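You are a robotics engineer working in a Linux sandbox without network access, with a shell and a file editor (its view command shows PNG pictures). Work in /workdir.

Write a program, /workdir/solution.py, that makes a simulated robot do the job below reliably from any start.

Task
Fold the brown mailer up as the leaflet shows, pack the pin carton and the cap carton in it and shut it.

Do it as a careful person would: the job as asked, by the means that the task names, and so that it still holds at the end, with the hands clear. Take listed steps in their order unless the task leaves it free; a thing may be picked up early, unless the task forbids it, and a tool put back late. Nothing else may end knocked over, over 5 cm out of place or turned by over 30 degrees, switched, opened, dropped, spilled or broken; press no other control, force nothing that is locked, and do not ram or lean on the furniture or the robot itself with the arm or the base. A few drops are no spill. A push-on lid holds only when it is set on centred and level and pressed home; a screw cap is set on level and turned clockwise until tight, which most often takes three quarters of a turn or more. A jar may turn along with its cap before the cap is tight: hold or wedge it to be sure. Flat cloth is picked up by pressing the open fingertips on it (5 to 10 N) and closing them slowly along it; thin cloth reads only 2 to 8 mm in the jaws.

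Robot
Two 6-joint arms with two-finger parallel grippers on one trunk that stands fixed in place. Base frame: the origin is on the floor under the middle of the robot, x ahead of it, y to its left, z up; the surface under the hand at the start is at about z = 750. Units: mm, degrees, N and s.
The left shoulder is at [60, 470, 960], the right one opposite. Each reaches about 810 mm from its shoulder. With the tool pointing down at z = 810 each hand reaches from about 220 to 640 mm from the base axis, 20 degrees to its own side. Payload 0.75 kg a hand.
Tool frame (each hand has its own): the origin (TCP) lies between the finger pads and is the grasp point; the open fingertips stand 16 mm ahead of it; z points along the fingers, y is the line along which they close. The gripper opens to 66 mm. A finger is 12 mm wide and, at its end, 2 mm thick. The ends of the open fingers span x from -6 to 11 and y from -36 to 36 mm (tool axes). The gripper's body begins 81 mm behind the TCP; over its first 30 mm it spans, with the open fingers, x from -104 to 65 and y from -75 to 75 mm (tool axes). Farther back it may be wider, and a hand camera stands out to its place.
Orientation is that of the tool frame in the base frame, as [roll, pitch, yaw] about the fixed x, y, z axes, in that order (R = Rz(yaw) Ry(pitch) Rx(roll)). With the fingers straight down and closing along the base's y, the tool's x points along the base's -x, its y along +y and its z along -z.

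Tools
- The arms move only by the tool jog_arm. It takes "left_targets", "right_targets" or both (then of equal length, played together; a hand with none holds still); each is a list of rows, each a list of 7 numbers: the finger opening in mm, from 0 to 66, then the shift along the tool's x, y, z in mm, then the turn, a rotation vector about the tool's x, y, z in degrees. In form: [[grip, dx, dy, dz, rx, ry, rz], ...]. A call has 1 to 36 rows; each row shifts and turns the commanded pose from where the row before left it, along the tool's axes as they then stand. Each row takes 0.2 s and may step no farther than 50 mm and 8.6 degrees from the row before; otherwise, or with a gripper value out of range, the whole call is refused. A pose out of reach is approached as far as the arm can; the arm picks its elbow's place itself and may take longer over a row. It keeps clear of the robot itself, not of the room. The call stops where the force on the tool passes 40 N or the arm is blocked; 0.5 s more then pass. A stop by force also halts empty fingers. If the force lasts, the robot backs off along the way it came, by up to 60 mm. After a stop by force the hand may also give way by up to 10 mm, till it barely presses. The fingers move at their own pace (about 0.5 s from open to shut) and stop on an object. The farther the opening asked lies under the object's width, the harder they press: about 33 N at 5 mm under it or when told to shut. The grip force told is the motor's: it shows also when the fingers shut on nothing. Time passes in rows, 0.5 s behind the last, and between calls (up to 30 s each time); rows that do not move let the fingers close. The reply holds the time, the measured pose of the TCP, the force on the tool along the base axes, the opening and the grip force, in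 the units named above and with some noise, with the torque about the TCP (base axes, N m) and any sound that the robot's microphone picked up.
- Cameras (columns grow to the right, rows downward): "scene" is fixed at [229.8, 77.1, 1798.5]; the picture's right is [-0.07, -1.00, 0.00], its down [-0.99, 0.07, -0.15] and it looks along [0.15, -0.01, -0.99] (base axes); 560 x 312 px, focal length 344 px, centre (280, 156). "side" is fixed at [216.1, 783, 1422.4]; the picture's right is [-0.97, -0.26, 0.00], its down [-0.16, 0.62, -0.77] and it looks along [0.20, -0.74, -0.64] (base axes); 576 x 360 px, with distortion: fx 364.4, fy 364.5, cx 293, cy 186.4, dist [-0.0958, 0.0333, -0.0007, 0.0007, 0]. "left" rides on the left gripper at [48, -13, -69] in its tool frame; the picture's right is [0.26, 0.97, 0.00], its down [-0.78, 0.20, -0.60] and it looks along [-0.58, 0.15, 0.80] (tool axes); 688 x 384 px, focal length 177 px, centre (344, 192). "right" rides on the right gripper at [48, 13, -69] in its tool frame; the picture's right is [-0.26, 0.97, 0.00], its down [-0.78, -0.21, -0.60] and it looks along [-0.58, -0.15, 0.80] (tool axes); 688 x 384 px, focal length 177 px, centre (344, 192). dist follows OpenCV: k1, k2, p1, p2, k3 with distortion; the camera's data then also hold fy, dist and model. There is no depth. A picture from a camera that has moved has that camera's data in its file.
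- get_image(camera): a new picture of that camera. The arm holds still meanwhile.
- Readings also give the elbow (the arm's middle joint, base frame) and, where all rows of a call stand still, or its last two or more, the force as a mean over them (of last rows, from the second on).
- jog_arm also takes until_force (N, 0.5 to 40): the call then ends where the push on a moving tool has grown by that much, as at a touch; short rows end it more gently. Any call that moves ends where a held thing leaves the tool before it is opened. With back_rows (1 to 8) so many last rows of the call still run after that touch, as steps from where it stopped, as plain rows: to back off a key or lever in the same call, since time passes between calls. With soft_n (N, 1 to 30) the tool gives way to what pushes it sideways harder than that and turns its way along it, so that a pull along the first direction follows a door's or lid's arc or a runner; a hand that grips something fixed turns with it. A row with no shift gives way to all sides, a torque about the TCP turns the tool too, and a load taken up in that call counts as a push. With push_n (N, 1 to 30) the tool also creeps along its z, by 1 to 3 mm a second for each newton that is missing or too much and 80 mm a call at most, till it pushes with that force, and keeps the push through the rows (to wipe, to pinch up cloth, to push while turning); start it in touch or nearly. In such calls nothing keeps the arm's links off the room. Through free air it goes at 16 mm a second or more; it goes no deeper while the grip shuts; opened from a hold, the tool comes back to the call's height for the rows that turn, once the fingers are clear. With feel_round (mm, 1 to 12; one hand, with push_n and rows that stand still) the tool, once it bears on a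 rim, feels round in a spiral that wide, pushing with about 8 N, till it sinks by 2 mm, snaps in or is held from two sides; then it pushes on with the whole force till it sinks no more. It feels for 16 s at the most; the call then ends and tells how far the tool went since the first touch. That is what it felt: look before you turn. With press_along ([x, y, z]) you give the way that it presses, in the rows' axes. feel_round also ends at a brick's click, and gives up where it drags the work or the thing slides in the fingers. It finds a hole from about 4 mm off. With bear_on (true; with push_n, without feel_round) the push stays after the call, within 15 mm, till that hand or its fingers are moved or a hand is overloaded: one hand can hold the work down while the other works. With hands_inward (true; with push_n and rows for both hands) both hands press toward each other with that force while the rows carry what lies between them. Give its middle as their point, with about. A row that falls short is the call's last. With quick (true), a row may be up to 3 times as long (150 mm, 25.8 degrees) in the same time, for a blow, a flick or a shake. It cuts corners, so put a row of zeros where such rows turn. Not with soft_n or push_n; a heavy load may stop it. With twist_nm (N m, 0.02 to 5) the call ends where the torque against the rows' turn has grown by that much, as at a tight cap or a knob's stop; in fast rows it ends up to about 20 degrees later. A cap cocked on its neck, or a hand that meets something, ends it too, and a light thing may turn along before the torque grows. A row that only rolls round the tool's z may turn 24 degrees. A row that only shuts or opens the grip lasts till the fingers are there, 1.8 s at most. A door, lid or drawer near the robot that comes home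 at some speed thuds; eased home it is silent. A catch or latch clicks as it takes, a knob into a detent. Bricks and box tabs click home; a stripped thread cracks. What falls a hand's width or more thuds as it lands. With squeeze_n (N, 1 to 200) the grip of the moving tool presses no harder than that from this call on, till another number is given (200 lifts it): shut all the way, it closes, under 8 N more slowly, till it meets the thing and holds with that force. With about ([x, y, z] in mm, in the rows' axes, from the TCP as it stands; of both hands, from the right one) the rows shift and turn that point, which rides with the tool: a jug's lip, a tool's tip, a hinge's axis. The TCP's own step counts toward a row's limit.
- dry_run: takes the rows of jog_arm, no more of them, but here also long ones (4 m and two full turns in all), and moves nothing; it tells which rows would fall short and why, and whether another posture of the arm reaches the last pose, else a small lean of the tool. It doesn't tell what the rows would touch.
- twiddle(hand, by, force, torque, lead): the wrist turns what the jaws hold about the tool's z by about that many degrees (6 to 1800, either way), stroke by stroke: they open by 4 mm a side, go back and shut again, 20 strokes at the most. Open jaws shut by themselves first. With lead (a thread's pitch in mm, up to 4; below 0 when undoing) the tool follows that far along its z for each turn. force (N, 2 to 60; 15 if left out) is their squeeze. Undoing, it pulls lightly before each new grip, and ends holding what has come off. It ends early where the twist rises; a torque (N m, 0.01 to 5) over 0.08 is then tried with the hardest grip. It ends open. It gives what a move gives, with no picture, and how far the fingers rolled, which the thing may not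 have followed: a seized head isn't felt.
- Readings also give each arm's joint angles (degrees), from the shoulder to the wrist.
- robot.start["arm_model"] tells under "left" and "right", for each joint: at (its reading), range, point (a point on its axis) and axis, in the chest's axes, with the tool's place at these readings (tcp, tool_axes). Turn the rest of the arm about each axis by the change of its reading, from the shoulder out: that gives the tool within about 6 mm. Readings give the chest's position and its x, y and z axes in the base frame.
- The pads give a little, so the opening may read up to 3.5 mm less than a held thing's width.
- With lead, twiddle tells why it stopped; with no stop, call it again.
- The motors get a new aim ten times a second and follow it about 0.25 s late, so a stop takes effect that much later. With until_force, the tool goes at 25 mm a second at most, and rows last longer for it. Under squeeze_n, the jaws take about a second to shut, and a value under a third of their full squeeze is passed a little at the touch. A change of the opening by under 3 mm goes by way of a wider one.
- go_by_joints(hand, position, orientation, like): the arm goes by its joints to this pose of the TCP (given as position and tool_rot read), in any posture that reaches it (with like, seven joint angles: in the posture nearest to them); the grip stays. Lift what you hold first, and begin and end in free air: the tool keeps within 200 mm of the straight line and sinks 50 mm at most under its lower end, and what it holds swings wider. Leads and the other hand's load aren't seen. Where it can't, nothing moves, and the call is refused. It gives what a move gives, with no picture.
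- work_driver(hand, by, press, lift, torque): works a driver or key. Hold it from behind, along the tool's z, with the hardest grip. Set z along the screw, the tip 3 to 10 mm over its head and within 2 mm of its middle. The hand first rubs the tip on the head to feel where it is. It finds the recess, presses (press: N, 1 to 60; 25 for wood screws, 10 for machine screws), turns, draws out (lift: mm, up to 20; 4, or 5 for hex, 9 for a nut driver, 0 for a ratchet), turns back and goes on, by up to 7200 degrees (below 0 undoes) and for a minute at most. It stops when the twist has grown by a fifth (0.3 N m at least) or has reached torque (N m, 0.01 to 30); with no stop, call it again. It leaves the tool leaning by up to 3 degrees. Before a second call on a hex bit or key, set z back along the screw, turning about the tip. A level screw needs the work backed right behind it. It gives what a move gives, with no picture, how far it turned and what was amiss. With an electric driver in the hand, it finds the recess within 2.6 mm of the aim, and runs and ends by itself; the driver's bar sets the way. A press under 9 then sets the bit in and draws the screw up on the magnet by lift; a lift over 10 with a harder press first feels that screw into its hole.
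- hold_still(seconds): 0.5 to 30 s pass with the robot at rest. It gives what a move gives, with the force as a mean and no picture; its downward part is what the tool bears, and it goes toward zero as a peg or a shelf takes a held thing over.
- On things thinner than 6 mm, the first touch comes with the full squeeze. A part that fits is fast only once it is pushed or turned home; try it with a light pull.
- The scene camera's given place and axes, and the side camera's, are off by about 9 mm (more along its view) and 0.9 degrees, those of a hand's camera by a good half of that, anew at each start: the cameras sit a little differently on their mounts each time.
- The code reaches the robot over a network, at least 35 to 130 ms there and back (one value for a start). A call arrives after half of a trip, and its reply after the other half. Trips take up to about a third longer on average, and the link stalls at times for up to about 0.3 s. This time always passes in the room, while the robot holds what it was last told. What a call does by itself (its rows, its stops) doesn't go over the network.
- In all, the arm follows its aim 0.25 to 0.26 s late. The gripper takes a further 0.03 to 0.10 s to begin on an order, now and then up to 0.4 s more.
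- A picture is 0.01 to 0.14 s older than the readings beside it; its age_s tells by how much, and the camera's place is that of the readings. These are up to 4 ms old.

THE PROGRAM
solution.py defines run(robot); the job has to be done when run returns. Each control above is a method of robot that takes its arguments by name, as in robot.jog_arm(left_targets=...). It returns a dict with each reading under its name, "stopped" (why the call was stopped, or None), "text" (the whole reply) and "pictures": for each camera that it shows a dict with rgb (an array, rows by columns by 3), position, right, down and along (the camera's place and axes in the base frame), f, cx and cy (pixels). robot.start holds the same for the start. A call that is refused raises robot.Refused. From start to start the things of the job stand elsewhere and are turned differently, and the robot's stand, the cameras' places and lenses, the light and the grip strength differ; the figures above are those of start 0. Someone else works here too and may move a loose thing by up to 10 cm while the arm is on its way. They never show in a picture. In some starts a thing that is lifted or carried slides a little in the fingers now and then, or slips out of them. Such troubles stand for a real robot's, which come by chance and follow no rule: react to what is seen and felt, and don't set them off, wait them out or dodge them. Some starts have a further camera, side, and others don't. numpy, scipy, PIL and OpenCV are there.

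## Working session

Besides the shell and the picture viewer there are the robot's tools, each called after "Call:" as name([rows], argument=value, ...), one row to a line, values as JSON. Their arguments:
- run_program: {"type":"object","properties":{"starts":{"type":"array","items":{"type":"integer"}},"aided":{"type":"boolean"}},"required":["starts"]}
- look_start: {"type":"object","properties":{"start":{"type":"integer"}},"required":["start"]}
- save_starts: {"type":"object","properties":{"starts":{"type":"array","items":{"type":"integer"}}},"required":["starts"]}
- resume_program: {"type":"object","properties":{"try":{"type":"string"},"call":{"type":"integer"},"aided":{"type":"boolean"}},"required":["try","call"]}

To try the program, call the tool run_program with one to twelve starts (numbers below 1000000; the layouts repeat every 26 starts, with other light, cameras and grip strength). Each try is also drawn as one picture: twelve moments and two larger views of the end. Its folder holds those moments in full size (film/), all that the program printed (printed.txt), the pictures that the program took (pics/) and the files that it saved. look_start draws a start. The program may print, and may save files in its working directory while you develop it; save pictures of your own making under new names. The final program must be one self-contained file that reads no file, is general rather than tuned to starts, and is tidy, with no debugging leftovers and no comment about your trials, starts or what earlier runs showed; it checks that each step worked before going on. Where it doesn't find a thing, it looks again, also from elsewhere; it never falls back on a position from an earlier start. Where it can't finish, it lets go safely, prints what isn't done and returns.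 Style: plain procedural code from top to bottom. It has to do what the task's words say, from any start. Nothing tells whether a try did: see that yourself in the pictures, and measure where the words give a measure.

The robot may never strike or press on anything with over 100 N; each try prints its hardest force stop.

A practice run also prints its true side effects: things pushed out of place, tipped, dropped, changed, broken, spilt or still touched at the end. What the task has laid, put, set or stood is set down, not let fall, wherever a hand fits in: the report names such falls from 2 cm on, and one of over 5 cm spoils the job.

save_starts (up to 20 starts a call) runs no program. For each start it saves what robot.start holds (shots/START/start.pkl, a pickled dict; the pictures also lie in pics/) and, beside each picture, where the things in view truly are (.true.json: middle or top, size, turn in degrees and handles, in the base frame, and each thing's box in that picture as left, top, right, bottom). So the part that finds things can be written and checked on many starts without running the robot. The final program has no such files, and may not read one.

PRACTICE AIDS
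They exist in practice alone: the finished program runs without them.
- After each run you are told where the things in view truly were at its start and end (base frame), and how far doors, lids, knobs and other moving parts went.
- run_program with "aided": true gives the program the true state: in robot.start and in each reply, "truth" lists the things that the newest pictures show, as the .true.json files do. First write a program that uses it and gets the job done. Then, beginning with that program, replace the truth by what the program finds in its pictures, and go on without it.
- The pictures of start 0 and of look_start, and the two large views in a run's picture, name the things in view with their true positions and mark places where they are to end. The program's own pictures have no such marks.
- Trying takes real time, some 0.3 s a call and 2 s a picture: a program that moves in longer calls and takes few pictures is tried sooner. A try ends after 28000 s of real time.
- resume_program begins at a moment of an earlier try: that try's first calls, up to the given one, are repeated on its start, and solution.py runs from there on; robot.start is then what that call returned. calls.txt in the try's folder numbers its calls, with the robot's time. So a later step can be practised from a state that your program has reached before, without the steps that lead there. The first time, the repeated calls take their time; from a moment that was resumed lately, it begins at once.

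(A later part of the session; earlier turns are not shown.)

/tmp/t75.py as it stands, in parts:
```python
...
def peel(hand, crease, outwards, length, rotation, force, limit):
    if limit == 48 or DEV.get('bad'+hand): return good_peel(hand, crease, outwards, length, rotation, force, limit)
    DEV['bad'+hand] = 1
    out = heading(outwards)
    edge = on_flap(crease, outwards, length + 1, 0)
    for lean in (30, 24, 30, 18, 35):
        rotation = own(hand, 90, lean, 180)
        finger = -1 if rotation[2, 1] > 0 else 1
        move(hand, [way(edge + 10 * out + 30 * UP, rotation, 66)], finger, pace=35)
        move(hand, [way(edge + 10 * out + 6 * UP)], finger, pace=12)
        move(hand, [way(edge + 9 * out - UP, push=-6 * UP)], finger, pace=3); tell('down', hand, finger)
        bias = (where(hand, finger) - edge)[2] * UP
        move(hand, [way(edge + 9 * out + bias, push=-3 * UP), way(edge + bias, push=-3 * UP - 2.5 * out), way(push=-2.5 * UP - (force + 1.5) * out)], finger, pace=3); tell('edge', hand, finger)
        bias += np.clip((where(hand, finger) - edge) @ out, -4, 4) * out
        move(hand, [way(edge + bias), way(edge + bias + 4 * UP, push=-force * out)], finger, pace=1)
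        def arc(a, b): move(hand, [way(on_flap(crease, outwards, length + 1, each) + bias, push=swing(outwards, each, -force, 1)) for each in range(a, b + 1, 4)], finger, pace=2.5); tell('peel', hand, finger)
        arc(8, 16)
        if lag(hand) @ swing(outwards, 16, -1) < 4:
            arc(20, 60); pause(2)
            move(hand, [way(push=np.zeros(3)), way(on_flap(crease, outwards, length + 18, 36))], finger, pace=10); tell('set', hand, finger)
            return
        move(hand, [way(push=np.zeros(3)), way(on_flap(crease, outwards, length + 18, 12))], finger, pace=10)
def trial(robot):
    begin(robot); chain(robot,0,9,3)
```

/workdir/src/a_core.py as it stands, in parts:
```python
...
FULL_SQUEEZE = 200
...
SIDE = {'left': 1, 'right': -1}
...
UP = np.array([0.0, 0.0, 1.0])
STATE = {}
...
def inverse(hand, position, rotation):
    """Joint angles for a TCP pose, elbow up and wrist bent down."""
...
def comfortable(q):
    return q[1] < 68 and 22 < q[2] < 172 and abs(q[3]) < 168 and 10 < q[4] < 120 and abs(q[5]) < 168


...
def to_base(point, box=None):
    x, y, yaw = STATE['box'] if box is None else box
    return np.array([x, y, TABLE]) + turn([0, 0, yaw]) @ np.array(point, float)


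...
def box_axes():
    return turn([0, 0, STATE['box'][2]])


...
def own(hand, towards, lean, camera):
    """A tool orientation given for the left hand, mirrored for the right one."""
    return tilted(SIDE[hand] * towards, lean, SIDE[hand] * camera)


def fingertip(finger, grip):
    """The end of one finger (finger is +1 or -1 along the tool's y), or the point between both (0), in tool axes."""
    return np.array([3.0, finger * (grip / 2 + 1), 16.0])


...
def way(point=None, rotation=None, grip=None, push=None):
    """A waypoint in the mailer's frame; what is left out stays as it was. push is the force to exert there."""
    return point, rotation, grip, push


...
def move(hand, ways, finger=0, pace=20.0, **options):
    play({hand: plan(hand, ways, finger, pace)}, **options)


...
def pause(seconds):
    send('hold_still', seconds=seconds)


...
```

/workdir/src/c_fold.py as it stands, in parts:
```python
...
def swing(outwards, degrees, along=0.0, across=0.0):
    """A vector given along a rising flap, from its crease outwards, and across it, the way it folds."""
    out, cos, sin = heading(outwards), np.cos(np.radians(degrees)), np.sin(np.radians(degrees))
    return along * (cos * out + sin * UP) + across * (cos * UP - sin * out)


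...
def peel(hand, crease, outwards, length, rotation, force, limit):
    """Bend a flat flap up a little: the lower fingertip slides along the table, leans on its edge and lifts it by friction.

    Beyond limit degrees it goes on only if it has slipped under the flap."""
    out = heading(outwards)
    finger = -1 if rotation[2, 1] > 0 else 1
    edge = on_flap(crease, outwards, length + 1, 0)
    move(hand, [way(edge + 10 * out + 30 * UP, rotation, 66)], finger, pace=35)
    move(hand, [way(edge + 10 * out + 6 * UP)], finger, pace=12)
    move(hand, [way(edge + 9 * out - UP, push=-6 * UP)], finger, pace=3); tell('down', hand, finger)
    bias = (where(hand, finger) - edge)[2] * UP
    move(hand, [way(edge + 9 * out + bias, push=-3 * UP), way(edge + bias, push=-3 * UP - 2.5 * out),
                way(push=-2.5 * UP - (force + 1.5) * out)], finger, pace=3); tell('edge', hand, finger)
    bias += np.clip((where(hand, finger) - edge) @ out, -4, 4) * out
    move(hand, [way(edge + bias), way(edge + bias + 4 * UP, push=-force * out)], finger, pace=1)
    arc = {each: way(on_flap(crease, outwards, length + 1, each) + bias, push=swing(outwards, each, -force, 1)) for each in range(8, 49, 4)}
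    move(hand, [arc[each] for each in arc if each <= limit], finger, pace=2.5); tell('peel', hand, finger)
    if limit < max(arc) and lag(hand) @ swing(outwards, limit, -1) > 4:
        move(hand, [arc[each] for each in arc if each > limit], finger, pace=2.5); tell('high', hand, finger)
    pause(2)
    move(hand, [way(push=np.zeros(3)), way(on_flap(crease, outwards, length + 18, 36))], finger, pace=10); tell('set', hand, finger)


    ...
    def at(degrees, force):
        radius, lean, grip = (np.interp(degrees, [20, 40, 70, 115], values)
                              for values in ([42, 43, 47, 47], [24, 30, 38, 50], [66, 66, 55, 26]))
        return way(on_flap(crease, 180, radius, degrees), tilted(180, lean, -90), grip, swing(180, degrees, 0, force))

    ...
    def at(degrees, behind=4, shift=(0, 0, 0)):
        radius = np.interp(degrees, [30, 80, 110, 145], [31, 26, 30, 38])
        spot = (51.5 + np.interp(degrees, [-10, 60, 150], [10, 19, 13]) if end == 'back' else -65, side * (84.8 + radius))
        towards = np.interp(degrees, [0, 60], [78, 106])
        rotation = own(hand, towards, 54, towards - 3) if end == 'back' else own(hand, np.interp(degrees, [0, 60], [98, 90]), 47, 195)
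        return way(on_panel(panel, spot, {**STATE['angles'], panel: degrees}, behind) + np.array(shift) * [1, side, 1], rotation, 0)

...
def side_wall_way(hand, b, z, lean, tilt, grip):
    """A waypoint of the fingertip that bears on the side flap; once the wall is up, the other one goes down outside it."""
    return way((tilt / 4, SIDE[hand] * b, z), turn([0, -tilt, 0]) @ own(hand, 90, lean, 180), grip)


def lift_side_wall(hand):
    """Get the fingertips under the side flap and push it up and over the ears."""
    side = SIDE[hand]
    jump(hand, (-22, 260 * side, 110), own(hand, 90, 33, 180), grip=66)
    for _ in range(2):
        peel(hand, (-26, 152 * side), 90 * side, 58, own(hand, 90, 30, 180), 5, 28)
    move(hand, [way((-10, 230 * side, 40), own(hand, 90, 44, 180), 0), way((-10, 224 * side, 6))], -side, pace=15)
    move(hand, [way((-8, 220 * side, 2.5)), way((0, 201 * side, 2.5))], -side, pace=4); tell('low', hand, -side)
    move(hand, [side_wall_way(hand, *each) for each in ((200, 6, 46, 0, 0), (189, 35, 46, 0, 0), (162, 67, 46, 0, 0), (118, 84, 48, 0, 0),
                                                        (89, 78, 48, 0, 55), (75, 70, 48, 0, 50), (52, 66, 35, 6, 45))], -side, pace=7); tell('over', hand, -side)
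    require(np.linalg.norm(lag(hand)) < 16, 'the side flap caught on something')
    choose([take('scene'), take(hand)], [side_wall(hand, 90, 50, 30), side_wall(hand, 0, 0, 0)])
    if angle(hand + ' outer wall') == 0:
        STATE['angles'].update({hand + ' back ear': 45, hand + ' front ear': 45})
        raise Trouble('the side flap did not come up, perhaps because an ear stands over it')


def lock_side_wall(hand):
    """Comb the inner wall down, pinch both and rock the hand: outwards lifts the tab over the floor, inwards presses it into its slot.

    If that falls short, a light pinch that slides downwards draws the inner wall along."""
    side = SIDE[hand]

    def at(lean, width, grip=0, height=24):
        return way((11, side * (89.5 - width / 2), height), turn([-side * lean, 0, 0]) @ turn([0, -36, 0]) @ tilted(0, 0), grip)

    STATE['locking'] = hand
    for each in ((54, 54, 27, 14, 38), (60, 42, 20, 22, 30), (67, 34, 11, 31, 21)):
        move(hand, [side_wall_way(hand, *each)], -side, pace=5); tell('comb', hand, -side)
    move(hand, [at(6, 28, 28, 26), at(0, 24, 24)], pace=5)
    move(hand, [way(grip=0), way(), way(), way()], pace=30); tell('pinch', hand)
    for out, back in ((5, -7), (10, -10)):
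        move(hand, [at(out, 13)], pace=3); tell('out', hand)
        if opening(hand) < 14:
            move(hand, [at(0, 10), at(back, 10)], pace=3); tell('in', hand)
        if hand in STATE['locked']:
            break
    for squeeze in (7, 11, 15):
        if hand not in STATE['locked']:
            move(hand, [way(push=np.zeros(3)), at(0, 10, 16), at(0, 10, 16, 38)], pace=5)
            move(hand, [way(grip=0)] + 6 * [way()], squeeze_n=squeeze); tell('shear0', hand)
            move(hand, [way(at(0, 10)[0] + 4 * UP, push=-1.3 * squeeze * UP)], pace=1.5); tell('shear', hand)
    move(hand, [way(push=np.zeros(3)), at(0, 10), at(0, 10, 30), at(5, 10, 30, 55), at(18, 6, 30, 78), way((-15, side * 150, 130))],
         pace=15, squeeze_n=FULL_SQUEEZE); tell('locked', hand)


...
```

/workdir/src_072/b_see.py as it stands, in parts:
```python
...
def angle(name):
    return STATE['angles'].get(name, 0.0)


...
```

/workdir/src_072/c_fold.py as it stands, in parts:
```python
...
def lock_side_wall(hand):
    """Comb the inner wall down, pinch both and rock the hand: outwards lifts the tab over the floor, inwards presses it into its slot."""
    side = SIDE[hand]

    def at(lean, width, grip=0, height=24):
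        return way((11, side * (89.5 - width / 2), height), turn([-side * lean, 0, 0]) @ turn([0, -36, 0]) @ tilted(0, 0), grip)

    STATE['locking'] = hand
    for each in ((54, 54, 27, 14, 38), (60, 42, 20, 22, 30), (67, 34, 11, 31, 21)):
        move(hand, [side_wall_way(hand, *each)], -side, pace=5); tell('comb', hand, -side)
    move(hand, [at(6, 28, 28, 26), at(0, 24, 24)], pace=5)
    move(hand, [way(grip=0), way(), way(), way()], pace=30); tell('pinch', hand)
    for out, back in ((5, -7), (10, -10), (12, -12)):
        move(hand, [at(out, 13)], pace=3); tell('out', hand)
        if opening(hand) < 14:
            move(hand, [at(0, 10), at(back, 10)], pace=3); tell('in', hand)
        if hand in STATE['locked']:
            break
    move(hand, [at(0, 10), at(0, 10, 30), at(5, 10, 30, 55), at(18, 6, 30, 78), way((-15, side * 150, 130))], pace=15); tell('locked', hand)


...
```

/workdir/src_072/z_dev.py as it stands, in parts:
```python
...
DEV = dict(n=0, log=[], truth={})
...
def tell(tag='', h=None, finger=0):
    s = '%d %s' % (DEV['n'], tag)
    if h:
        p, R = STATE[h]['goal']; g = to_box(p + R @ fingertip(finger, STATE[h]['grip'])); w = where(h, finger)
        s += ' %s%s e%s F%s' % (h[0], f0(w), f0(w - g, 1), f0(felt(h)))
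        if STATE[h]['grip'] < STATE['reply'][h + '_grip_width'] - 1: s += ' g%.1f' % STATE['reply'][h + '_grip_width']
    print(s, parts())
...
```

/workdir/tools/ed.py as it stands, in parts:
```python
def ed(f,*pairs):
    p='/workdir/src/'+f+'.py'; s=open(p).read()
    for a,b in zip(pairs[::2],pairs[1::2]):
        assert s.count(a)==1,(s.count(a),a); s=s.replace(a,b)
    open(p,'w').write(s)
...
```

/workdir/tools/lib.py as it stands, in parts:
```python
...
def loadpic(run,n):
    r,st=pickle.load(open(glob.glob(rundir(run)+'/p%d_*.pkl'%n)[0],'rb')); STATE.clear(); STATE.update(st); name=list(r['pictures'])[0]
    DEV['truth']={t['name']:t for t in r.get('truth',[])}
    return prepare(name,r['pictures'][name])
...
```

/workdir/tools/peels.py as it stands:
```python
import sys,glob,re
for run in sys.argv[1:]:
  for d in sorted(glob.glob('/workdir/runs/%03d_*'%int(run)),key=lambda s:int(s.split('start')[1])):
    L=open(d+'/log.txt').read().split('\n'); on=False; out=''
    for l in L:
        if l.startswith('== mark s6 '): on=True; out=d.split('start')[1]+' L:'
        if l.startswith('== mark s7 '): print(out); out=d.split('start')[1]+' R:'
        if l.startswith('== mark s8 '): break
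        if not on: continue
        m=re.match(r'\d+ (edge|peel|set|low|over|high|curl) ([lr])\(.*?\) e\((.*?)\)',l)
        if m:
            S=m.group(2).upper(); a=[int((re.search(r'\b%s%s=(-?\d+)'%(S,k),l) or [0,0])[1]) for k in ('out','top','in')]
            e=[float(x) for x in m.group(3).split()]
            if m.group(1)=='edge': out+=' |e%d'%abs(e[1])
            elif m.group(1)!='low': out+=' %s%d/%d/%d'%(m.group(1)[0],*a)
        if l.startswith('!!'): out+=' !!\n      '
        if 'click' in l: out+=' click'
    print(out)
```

```bash
cd /workdir; ls -d runs/07[5-9]* | head -3; python3 tools/peels.py 75 | cut -c1-250; python3 tools/locks.py 75 | cut -c1-250
```

```text
runs/075_start1
runs/075_start10
runs/075_start12
1 L: |e1 p11/6/5 |e2 p9/7/7 |e3 p9/7/6 |e3 p0/7/8 p15/26/15 s2/10/3 |e18 p10/16/7 h14/20/10 s2/10/3 o90/70/12 click
1 R: |e2 p3/4/4 p0/10/52 s0/0/26 |e16 p4/2/29 h8/5/36 s0/0/26 o81/7/100 !!
       click |e16 p51/34/80 h51/34/80 s51/34/80 |e17 p51/34/80 h51/34/80 s51/34/80 o77/34/80 !!
       click |e14 p51/34/80 h51/34/80 s51/34/80 |e14 p51/34/80 h51/34/80 s51/34/80 o75/35/80 !!
       click
3 L: |e3 p7/6/6 |e3 p0/9/9 p19/15/14 s5/3/0 |e13 p15/8/4 h20/11/8 s6/3/0 o90/70/9 click
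3 R: |e2 p0/9/9 p0/12/52 s0/0/25 |e14 p5/3/30 h9/6/37 s0/0/26 o83/9/93 !!
       click |e13 p51/34/80 h51/34/80 s51/34/80 |e15 p51/34/80 h51/34/80 s51/34/80 o79/34/81 !!
       click |e14 p51/36/80 h51/36/80 s51/36/80 |e14 p51/36/80 h51/36/80 s51/36/80 o81/36/80 !!
       click
5 L: |e2 p8/6/6 |e3 p0/8/8 p20/14/13 s6/0/0 |e13 p16/4/4 h20/8/8 s6/0/0 o89/74/10 click
5 R: |e2 p2/5/5 p0/9/55 s0/0/27 |e13 p4/2/31 h8/5/37 s0/0/28 o17/97/52 !!
       click |e12 p15/61/38 h13/58/38 s13/58/38 |e14 p15/61/38 h13/58/38 s13/58/38 o2/78/67 !!
       click |e13 p13/58/42 h13/58/42 s13/58/42 |e13 p13/58/42 h13/58/42 s13/58/42 o2/73/70 !!
       click
7 L: |e11 p11/7/6 |e2 p0/8/8 p0/-1/20 s0/-1/20 |e16 p6/3/26 h10/6/33 s0/0/21 o90/38/47 click
7 R: |e10 p10/6/5 |e3 p9/6/6 |e9 p9/5/5 |e4 p0/7/7 p17/20/14 s4/7/0 |e15 p12/11/3 h17/15/7 s4/7/0 o90/71/8 click
10 L: |e2 p9/6/5 |e3 p0/9/9 p17/20/13 s4/7/0 |e14 p12/11/4 h16/16/9 s4/7/0 o90/72/10 click
10 R: |e0 p0/7/7 p0/14/49 s0/0/24 |e12 p6/3/29 h9/6/36 s0/0/25 o82/8/100 !!
       click |e16 p51/34/80 h51/34/80 s51/34/80 |e16 p51/34/80 h51/34/80 s51/34/80 o81/34/80 !!
       click |e15 p51/34/80 h51/34/80 s51/34/80 |e14 p51/34/80 h51/34/80 s51/34/80 o79/34/80 !!
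       click
12 L: |e1 p10/6/5 |e1 p8/7/6 |e2 p10/6/5 |e2 p0/9/9 p20/18/14 s6/5/0 |e14 p15/8/3 h19/13/8 s6/5/0 o90/68/9 click
12 R: |e1 p0/8/8 p0/12/50 s0/0/24 |e17 p6/3/30 h9/6/36 s0/0/25 o89/9/86 !!
       click |e16 p51/34/80 h51/34/80 s51/34/80 |e16 p51/34/80 h51/34/80 s51/34/80 o80/34/80 !!
       click |e16 p51/34/80 h51/34/80 s51/34/80 |e16 p51/34/79 h51/34/79 s51/34/79 o81/35/80 !!
       click
24 L: |e5 p9/5/5 |e5 p6/7/6 |e6 p10/5/5 |e6 p2/6/5 p18/20/14 s4/6/0 |e14 p12/11/4 h17/14/6 s4/7/0 o90/66/8 click
24 R: |e3 p9/5/4 |e4 p6/7/6 |e7 p10/5/5 |e5 p3/4/4 p19/16/14 s4/3/0 |e13 p14/7/4 h19/10/6 s5/3/0 o90/72/8 click
29 L: |e2 p8/6/6 |e3 p0/8/8 p19/15/13 s5/2/0 |e13 p15/6/4 h20/10/7 s5/3/0 o90/72/8 click
29 R: |e2 p0/9/9 p0/17/46 s0/4/21 |e13 p5/8/26 h9/10/30 s0/5/22 o79/14/88 !!
       click |e14 p51/34/78 h51/34/78 s51/34/78 |e13 p51/34/78 h51/34/78 s51/34/78 o77/34/78 !!
       click |e13 p51/35/78 h51/35/78 s51/35/78 |e12 p51/35/78 h51/35/78 s51/35/78 o79/35/78 !!
       click
33 L: |e10 p10/6/5 |e3 p8/7/7 |e11 p10/6/5 |e4 p0/8/9 p18/18/14 s4/5/0 |e14 p13/9/3 h18/13/7 s5/6/0 o90/64/8 click
33 R: |e12 p10/5/5 |e3 p8/6/5 |e8 p10/5/5 |e4 p0/7/7 p14/26/14 s0/10/0 |e13 p9/16/4 h12/21/8 s0/10/0 o90/72/7 click
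36 L: |e2 p10/5/5 |e2 p5/7/6 p20/14/13 s5/0/0 |e13 p16/5/4 h21/8/7 s6/0/0 o90/71/9 click
36 R: |e2 p0/7/8 p0/12/51 s0/0/25 |e15 p5/3/30 h8/6/36 s0/0/26 o82/9/96 !!
       click |e12 p52/34/79 h52/34/79 s52/34/79 |e13 p52/34/79 h52/34/79 s52/34/79 o78/34/79 !!
       click |e11 p52/34/79 h52/34/79 s52/34/79 |e13 p52/34/79 h52/34/79 s52/34/79 o81/35/79 !!
       click
38 L: |e2 p8/6/6 |e3 p0/8/8 p19/14/14 s5/0/0 |e13 p17/5/4 h21/8/7 s6/0/0 o89/73/11 click
38 R: |e1 p0/8/8 p0/10/53 s0/0/26 |e16 p5/2/30 h9/5/36 s0/0/27 o82/9/98 !!
       click |e15 p51/34/78 h51/34/78 s51/34/78 |e16 p51/34/78 h51/34/78 s51/34/78 o78/34/80 !!
       click |e12 p51/35/78 h51/35/78 s51/35/78 |e12 p51/35/78 h51/35/78 s51/35/78 o78/35/79 !!
       click
46 L: |e4 p9/6/5 |e3 p1/7/7 p15/14/22 s0/3/9 |e13 p10/7/13 h13/10/18 s1/3/9 o90/58/23 click
46 R: |e1 p9/6/5 |e2 p6/7/7 |e3 p9/6/5 |e3 p0/8/8 p18/20/14 s4/6/2 |e16 p13/10/5 h17/15/9 s5/7/2 o90/70/11 click
1 L ov70/12z+3 c98/59 pi85/79z+4g18 ou71/109 CLICK in82/98 lo78/101
1 R ov7/100z-3 c15/138 pi56/123z+2g7 ou58/122 in61/119 ou55/122 in62/118 sh55/122z-1g9 sh60/120z-4g8 sh55/123z-1g9 sh60/119z+1g8 sh56/122z-0g8 sh60/119z+6g8 lo34/80
1 R ov34/80z-3 c45/118 pi58/122z+0g8 ou58/121 in62/118 ou54/122 in62/118 sh55/122z-1g9 sh60/120z-3g8 sh54/123z-1g9 sh60/119z+1g8 sh58/122z-1g8 sh61/119z+5g8 lo35/80
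1 R ov35/80z-3 c44/116 pi58/122z+0g7 ou58/121 in62/118 ou54/122 in62/118 sh58/121z-2g8 sh60/119z-3g8 sh56/122z-1g9 sh60/119z+0g8 sh56/122z-0g8 sh60/119z+7g8 lo35/80
3 L ov70/9z+4 c98/60 pi80/86z+3g17 ou67/113 CLICK in80/100 lo74/105
3 R ov9/93z+1 c13/139 pi49/126z+3g10 ou57/122 in62/118 ou55/122 in64/116 sh54/123z-2g9 sh59/120z+7g8 sh56/122z-2g8 sh61/119z+6g8 sh57/122z-0g8 sh61/119z+8g8 lo34/81
3 R ov34/81z-4 c46/115 pi57/122z+1g8 ou58/122 in63/117 ou55/122 in64/115 sh56/122z-2g9 sh60/119z-2g8 sh56/123z-2g8 sh61/119z+6g8 sh55/123z+1g9 sh61/119z+8g8 lo36/81
3 R ov36/80z-2 c47/115 pi58/122z+0g7 ou58/121 in64/116 ou55/122 in67/113 sh56/122z-2g8 sh60/119z+6g8 sh56/122z-1g9 sh60/119z+8g8 sh58/122z+0g8 sh61/119z+8g8 lo37/81
5 L ov74/10z+3 c98/60 pi68/112z+2g8 ou64/116 in78/102 ou59/119 CLICK in83/98 lo76/103
5 R ov97/52z-3 c101/60 pi105/63z+1g1 ou101/68 in98/69 ou98/68 in95/69 sh58/38z-2g2 sh58/38z+3g2 sh58/38z-2g2 sh58/38z+7g2 sh58/37z-2g2 sh58/37z+6g2 lo58/37
5 R ov78/67z+0 c58/42 pi57/42z+1g2 ou57/42 in57/42 ou57/42 in57/42 sh57/42z-1g2 sh57/42z+8g2 sh57/42z-1g2 sh57/42z+6g2 sh57/42z+1g1 sh57/42z+5g2 lo57/42
5 R ov73/70z+2 c58/48 pi56/46z-1g1 ou56/46 in56/46 ou56/46 in56/46 sh56/46z+0g2 sh56/46z+6g2 sh56/46z+0g2 sh56/46z+5g2 sh56/46z-0g2 sh56/46z+5g2 lo56/46
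7 L ov38/47z+5 c99/58 pi69/111z+3g8 ou67/113 in78/102 ou63/114 CLICK in81/100 lo77/102
7 R ov71/8z+2 c98/60 pi69/111z+2g8 ou67/113 in75/105 ou65/113 in78/102 sh78/103z-2g8 CLICK sh81/99z+4g8 lo81/98
10 L ov72/10z+3 c98/62 pi78/89z+2g17 ou71/110 CLICK in82/98 lo82/98
10 R ov8/100z-2 c14/139 pi47/127z+3g11 ou56/123 in61/119 ou56/122 in61/118 sh52/123z-3g10 sh60/120z-0g8 sh54/123z+0g9 sh60/119z-6g8 sh55/123z-1g8 sh60/119z-1g8 lo34/80
10 R ov34/80z-2 c44/116 pi58/122z-1g8 ou58/121 in61/118 ou55/122 in62/118 sh54/123z-0g9 sh60/120z+2g8 sh56/122z-0g8 sh60/119z+5g8 sh58/122z-0g8 sh61/119z+2g8 lo35/80
10 R ov34/80z-0 c45/116 pi58/122z+0g7 ou58/121 in62/118 ou55/122 in62/118 sh54/122z-1g10 sh60/120z-4g8 sh54/123z+0g9 sh60/119z-6g8 sh58/122z-0g8 sh61/119z-1g9 lo35/80
12 L ov68/9z+6 c99/54 pi79/88z+2g18 ou70/111 CLICK in81/100 lo80/99
12 R ov9/86z+3 c13/137 pi51/125z+2g10 ou58/122 in61/119 ou56/121 in61/118 sh53/123z-2g10 sh59/121z-5g8 sh54/123z-1g9 sh60/119z+3g8 sh56/122z-1g8 sh60/119z+0g8 lo34/80
12 R ov34/80z-4 c45/116 pi58/122z+0g8 ou58/121 in61/118 ou56/121 in62/118 sh54/123z-2g10 sh60/120z-6g8 sh55/122z-1g9 sh60/119z-6g8 sh58/121z-3g8 sh61/119z+1g8 lo35/80
12 R ov35/80z-4 c45/116 pi58/122z-1g8 ou58/121 in61/118 ou56/121 in61/118 sh54/122z-2g10 sh60/120z-5g8 sh55/123z-0g9 sh60/119z-4g8 sh58/121z-2g8 sh61/119z-0g8 lo35/80
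24 L ov66/8z+4 c98/60 pi76/92z+4g15 ou68/112 CLICK in80/100 lo79/100
24 R ov72/8z+3 c98/59 pi71/109z+3g8 ou69/111 in77/103 ou67/111 CLICK in81/100 lo80/99
29 L ov72/8z+3 c98/60 pi68/112z+2g8 ou63/116 in77/103 ou56/121 CLICK in82/99 lo76/104
29 R ov14/88z+2 c15/139 pi53/125z+6g8 ou57/122 in61/118 ou56/122 in63/117 sh52/123z+2g10 sh59/120z+1g9 sh53/124z+3g9 sh60/119z+0g8 sh57/122z-0g8 sh61/119z+6g8 lo34/78
29 R ov34/78z-3 c46/118 pi58/122z-0g7 ou58/121 in62/118 ou55/122 in63/117 sh57/121z-2g8 sh61/119z-3g8 sh56/123z-1g9 sh61/119z+2g8 sh56/122z+0g8 sh61/119z+4g8 lo35/78
29 R ov35/78z-0 c47/117 pi58/122z+1g8 ou58/121 in62/118 ou55/122 in63/117 sh56/122z+0g9 sh61/119z-0g8 sh58/122z-2g8 sh61/119z+5g8 sh57/122z-1g8 sh61/119z+2g8 lo35/78
33 L ov64/8z+4 c98/56 pi92/71z+4g19 ou70/110 CLICK in81/100 lo81/99
33 R ov72/7z+2 c98/60 pi90/74z+2g19 ou71/109 CLICK in80/100 lo80/99
36 L ov71/9z+4 c98/60 pi69/111z+3g8 ou68/112 CLICK in80/100 lo80/99
36 R ov9/96z-0 c17/137 pi50/126z+0g10 ou57/122 in61/119 ou56/121 in61/119 sh50/124z-0g10 sh58/121z-4g8 sh53/123z-1g9 sh60/119z-5g8 sh56/122z-1g8 sh61/119z-3g8 lo34/79
36 R ov34/79z-3 c45/116 pi58/122z+0g8 ou59/121 in61/119 ou55/122 in61/118 sh54/122z-2g10 sh60/120z-1g8 sh55/122z-0g9 sh60/119z-5g8 sh57/122z-2g8 sh61/119z-4g8 lo35/79
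36 R ov35/79z-3 c45/116 pi58/122z+1g7 ou59/121 in61/119 ou56/121 in61/118 sh52/123z+0g10 sh60/120z-0g8 sh55/123z-0g9 sh60/119z-3g8 sh57/122z-1g8 sh61/119z-2g8 lo35/79
38 L ov73/11z+4 c98/58 pi69/111z+2g8 ou67/113 CLICK in81/100 lo78/101
38 R ov9/98z-1 c14/139 pi43/128z+5g13 ou52/125 in60/119 ou56/121 in62/117 sh51/123z-1g10 sh60/120z-1g8 sh54/123z-0g9 sh60/119z+4g8 sh57/122z-1g8 sh61/119z+4g8 lo34/79
38 R ov34/80z-4 c45/116 pi58/122z-0g8 ou58/121 in62/118 ou56/121 in63/117 sh54/122z-3g10 sh60/120z-4g8 sh57/122z-3g8 sh61/119z+2g8 sh57/122z-1g8 sh61/118z+1g8 lo35/79
38 R ov35/79z-3 c47/114 pi58/122z+2g7 ou58/121 in62/118 ou56/121 in62/117 sh56/122z-0g8 sh60/119z-1g8 sh57/122z-2g8 sh61/119z+2g8 sh56/122z+1g8 sh61/119z+5g8 lo35/79
46 L ov58/23z+6 c98/62 pi83/82z+5g18 ou67/113 CLICK in80/101 lo79/100
46 R ov70/11z+2 c98/54 pi85/79z+2g19 ou71/109 CLICK in81/99 lo81/98
```

```bash
cd /workdir; python3 - <<'E'
import glob,re,numpy as np
st=[];un=[]
for d in sorted(glob.glob('runs/075_start*')):
    L=[l for l in open(d+'/log.txt')]
    for i,l in enumerate(L[:-1]):
        m=re.match(r'\d+ peel ([lr])\((\S+) (\S+) (\S+)\) e\((\S+) (\S+) (\S+)\)',l)
        if not m or float(m.group(2))>100: continue
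        s=1 if m.group(1)=='l' else -1; S=m.group(1).upper(); z=float(m.group(4)); eb=-s*float(m.group(6)); ez=float(m.group(7))
        deg=16 if z<24 else 28 if z<38 else 60
        o=int((re.search(S+r'out=(\d+)',l) or [0,0])[1])
        if o>40: continue
        (un if o>1 else st).append((deg,round(eb*np.cos(np.radians(deg))-ez*np.sin(np.radians(deg)),1)))
for deg in (16,28,60): print(deg,'outer flat',sorted(v for d,v in st if d==deg),'\n   outer up',sorted(v for d,v in un if d==deg))
E
```

```text
16 outer flat [np.float64(0.0), np.float64(0.1), np.float64(0.2), np.float64(0.2), np.float64(0.3), np.float64(0.3), np.float64(0.4), np.float64(0.4), np.float64(0.4), np.float64(0.5), np.float64(0.5), np.float64(0.6), np.float64(0.6), np.float64(0.8), np.float64(0.8), np.float64(1.0), np.float64(1.0), np.float64(1.1), np.float64(1.6)] 
   outer up [np.float64(-0.1), np.float64(-0.0), np.float64(0.7), np.float64(1.6), np.float64(3.6), np.float64(4.6), np.float64(6.1), np.float64(6.3), np.float64(6.6), np.float64(7.2), np.float64(7.2), np.float64(7.6), np.float64(7.7), np.float64(7.9), np.float64(8.5), np.float64(8.6), np.float64(8.8), np.float64(8.9), np.float64(8.9), np.float64(9.4), np.float64(9.4), np.float64(9.4), np.float64(9.5), np.float64(9.6), np.float64(9.6), np.float64(10.0), np.float64(10.2), np.float64(10.3), np.float64(10.3), np.float64(10.4), np.float64(10.8), np.float64(10.9), np.float64(11.2), np.float64(11.5), np.float64(11.9), np.float64(12.0), np.float64(12.9)]
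28 outer flat [] 
   outer up [np.float64(7.2), np.float64(7.7), np.float64(7.7), np.float64(7.7), np.float64(8.1), np.float64(8.1), np.float64(8.2), np.float64(8.2), np.float64(8.4), np.float64(8.4), np.float64(8.5), np.float64(8.6), np.float64(8.7), np.float64(8.8), np.float64(9.0), np.float64(9.2), np.float64(9.3), np.float64(9.3), np.float64(9.4), np.float64(9.7), np.float64(10.0), np.float64(10.0), np.float64(10.1), np.float64(10.3), np.float64(10.6), np.float64(10.6), np.float64(10.6), np.float64(10.9)]
60 outer flat [np.float64(-0.7), np.float64(-0.4), np.float64(-0.3), np.float64(-0.3), np.float64(-0.0), np.float64(-0.0), np.float64(0.1), np.float64(0.2), np.float64(0.9)] 
   outer up [np.float64(1.6), np.float64(2.2), np.float64(2.6), np.float64(2.7), np.float64(2.7), np.float64(3.0), np.float64(3.0), np.float64(3.2), np.float64(3.3), np.float64(3.3), np.float64(3.5), np.float64(3.6), np.float64(3.7), np.float64(3.9), np.float64(5.1)]
```

```bash
cd /workdir; cp src_072/a_core.py src/a_core.py; python3 - <<'E'
exec(open('/workdir/tools/ed.py').read())
ed('c_fold',"own(hand, 90, 30, 180), 5, 28)","own(hand, 90, 30, 180), 5, 36)","swing(outwards, limit, -1) > 4:","swing(outwards, limit, -1) > 3:",
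'''    for out, back in ((5, -7), (10, -10)):''','''    for out, back in ((5, -7), (10, -10), (12, -12), (12, -14)):''',
'''    for squeeze in (7, 11, 15):
        if hand not in STATE['locked']:
            move(hand, [way(push=np.zeros(3)), at(0, 10, 16), at(0, 10, 16, 38)], pace=5)
            move(hand, [way(grip=0)] + 6 * [way()], squeeze_n=squeeze); tell('shear0', hand)
            move(hand, [way(at(0, 10)[0] + 4 * UP, push=-1.3 * squeeze * UP)], pace=1.5); tell('shear', hand)
    move(hand, [way(push=np.zeros(3)), at(0, 10), at(0, 10, 30), at(5, 10, 30, 55), at(18, 6, 30, 78), way((-15, side * 150, 130))],
         pace=15, squeeze_n=FULL_SQUEEZE); tell('locked', hand)''',
'''    move(hand, [at(0, 10), at(0, 10, 30), at(5, 10, 30, 55), at(18, 6, 30, 78), way((-15, side * 150, 130))], pace=15); tell('locked', hand)''',
'''inwards presses it into its slot.

    If that falls short, a light pinch that slides downwards draws the inner wall along."""''','''inwards presses it into its slot."""''',
'''def lock_side_wall(hand):''','''def crease_wall_top(hand):
    """With one fingertip outside the wall, press the other finger on its top; if that fold is too weak, the tab stays above its slot."""
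    side = SIDE[hand]
    move(hand, [side_wall_way(hand, 66, 72, 50, 0, 42), side_wall_way(hand, 72, 66, 55, 0, 31)], -side, pace=6); tell('shear0', hand, -side)
    move(hand, [way((0, 72 * side, 55), push=(0, -2 * side, -14))], -side, pace=2); tell('shear', hand, -side)
    pause(8)
    move(hand, [way(push=np.zeros(3)), side_wall_way(hand, 60, 64, 42, 3, 40)], -side, pace=6); tell('shear1', hand, -side)


def lock_side_wall(hand):''',
'''        lift_side_wall(hand)
''','''        sprang_back = angle(hand + ' outer wall') > 40
        lift_side_wall(hand)
        if sprang_back:
            crease_wall_top(hand)
''')
E
sed -i 's/arc(20, 60); pause/arc(20, 54); pause/; s/chain(robot,0,9,3)/chain(robot,0,9,3)/' /tmp/t75.py
python3 - <<'E'
s=open('/tmp/t75.py').read()
s=s.replace("if limit == 48 or DEV.get('bad'+hand):","if limit == 48 or DEV.get('bad'+hand) or hand == 'left':")
s=s.replace("for each in range(a, b + 1, 4)","for each in np.linspace(a, b, 1 + round((b - a) / 4))")
s=s.replace("def trial(robot):","""good_lock = lock_side_wall
def lock_side_wall(hand):
    if hand == 'left' and not DEV.get('cr'):
        DEV['cr'] = 1; crease_wall_top(hand)
    good_lock(hand)
def trial(robot):""")
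open('/tmp/t76.py','w').write(s)
E
./mk.sh < /tmp/t76.py; python3 - <<'E'
exec(open('/workdir/tools/lib.py').read())
loadpic('72.29',296)
for hand in SIDE:
    for each in ((66,72,50,0,42),(72,66,55,0,31),(72,50,55,0,31)):
        p,R,g,_=side_wall_way(hand,*each); R=box_axes()@R
        q=inverse(hand,to_base(p)-R@fingertip(-SIDE[hand],g),R); print(hand,q,comfortable(q))
E
```

```text
left [-35.9  31.3 112.2 -89.3  37.4  39.1] True
left [-34.3  33.2 113.8 -97.9  42.   48.9] True
left [ -34.3   35.9  113.4 -100.2   42.4   52.1] True
right [ 34.4  32.4 109.8  84.2  40.3 -37.3] True
right [ 32.8  34.4 111.2  92.1  44.5 -46.4] True
right [ 32.8  36.9 110.8  94.2  44.6 -49.4] True
```

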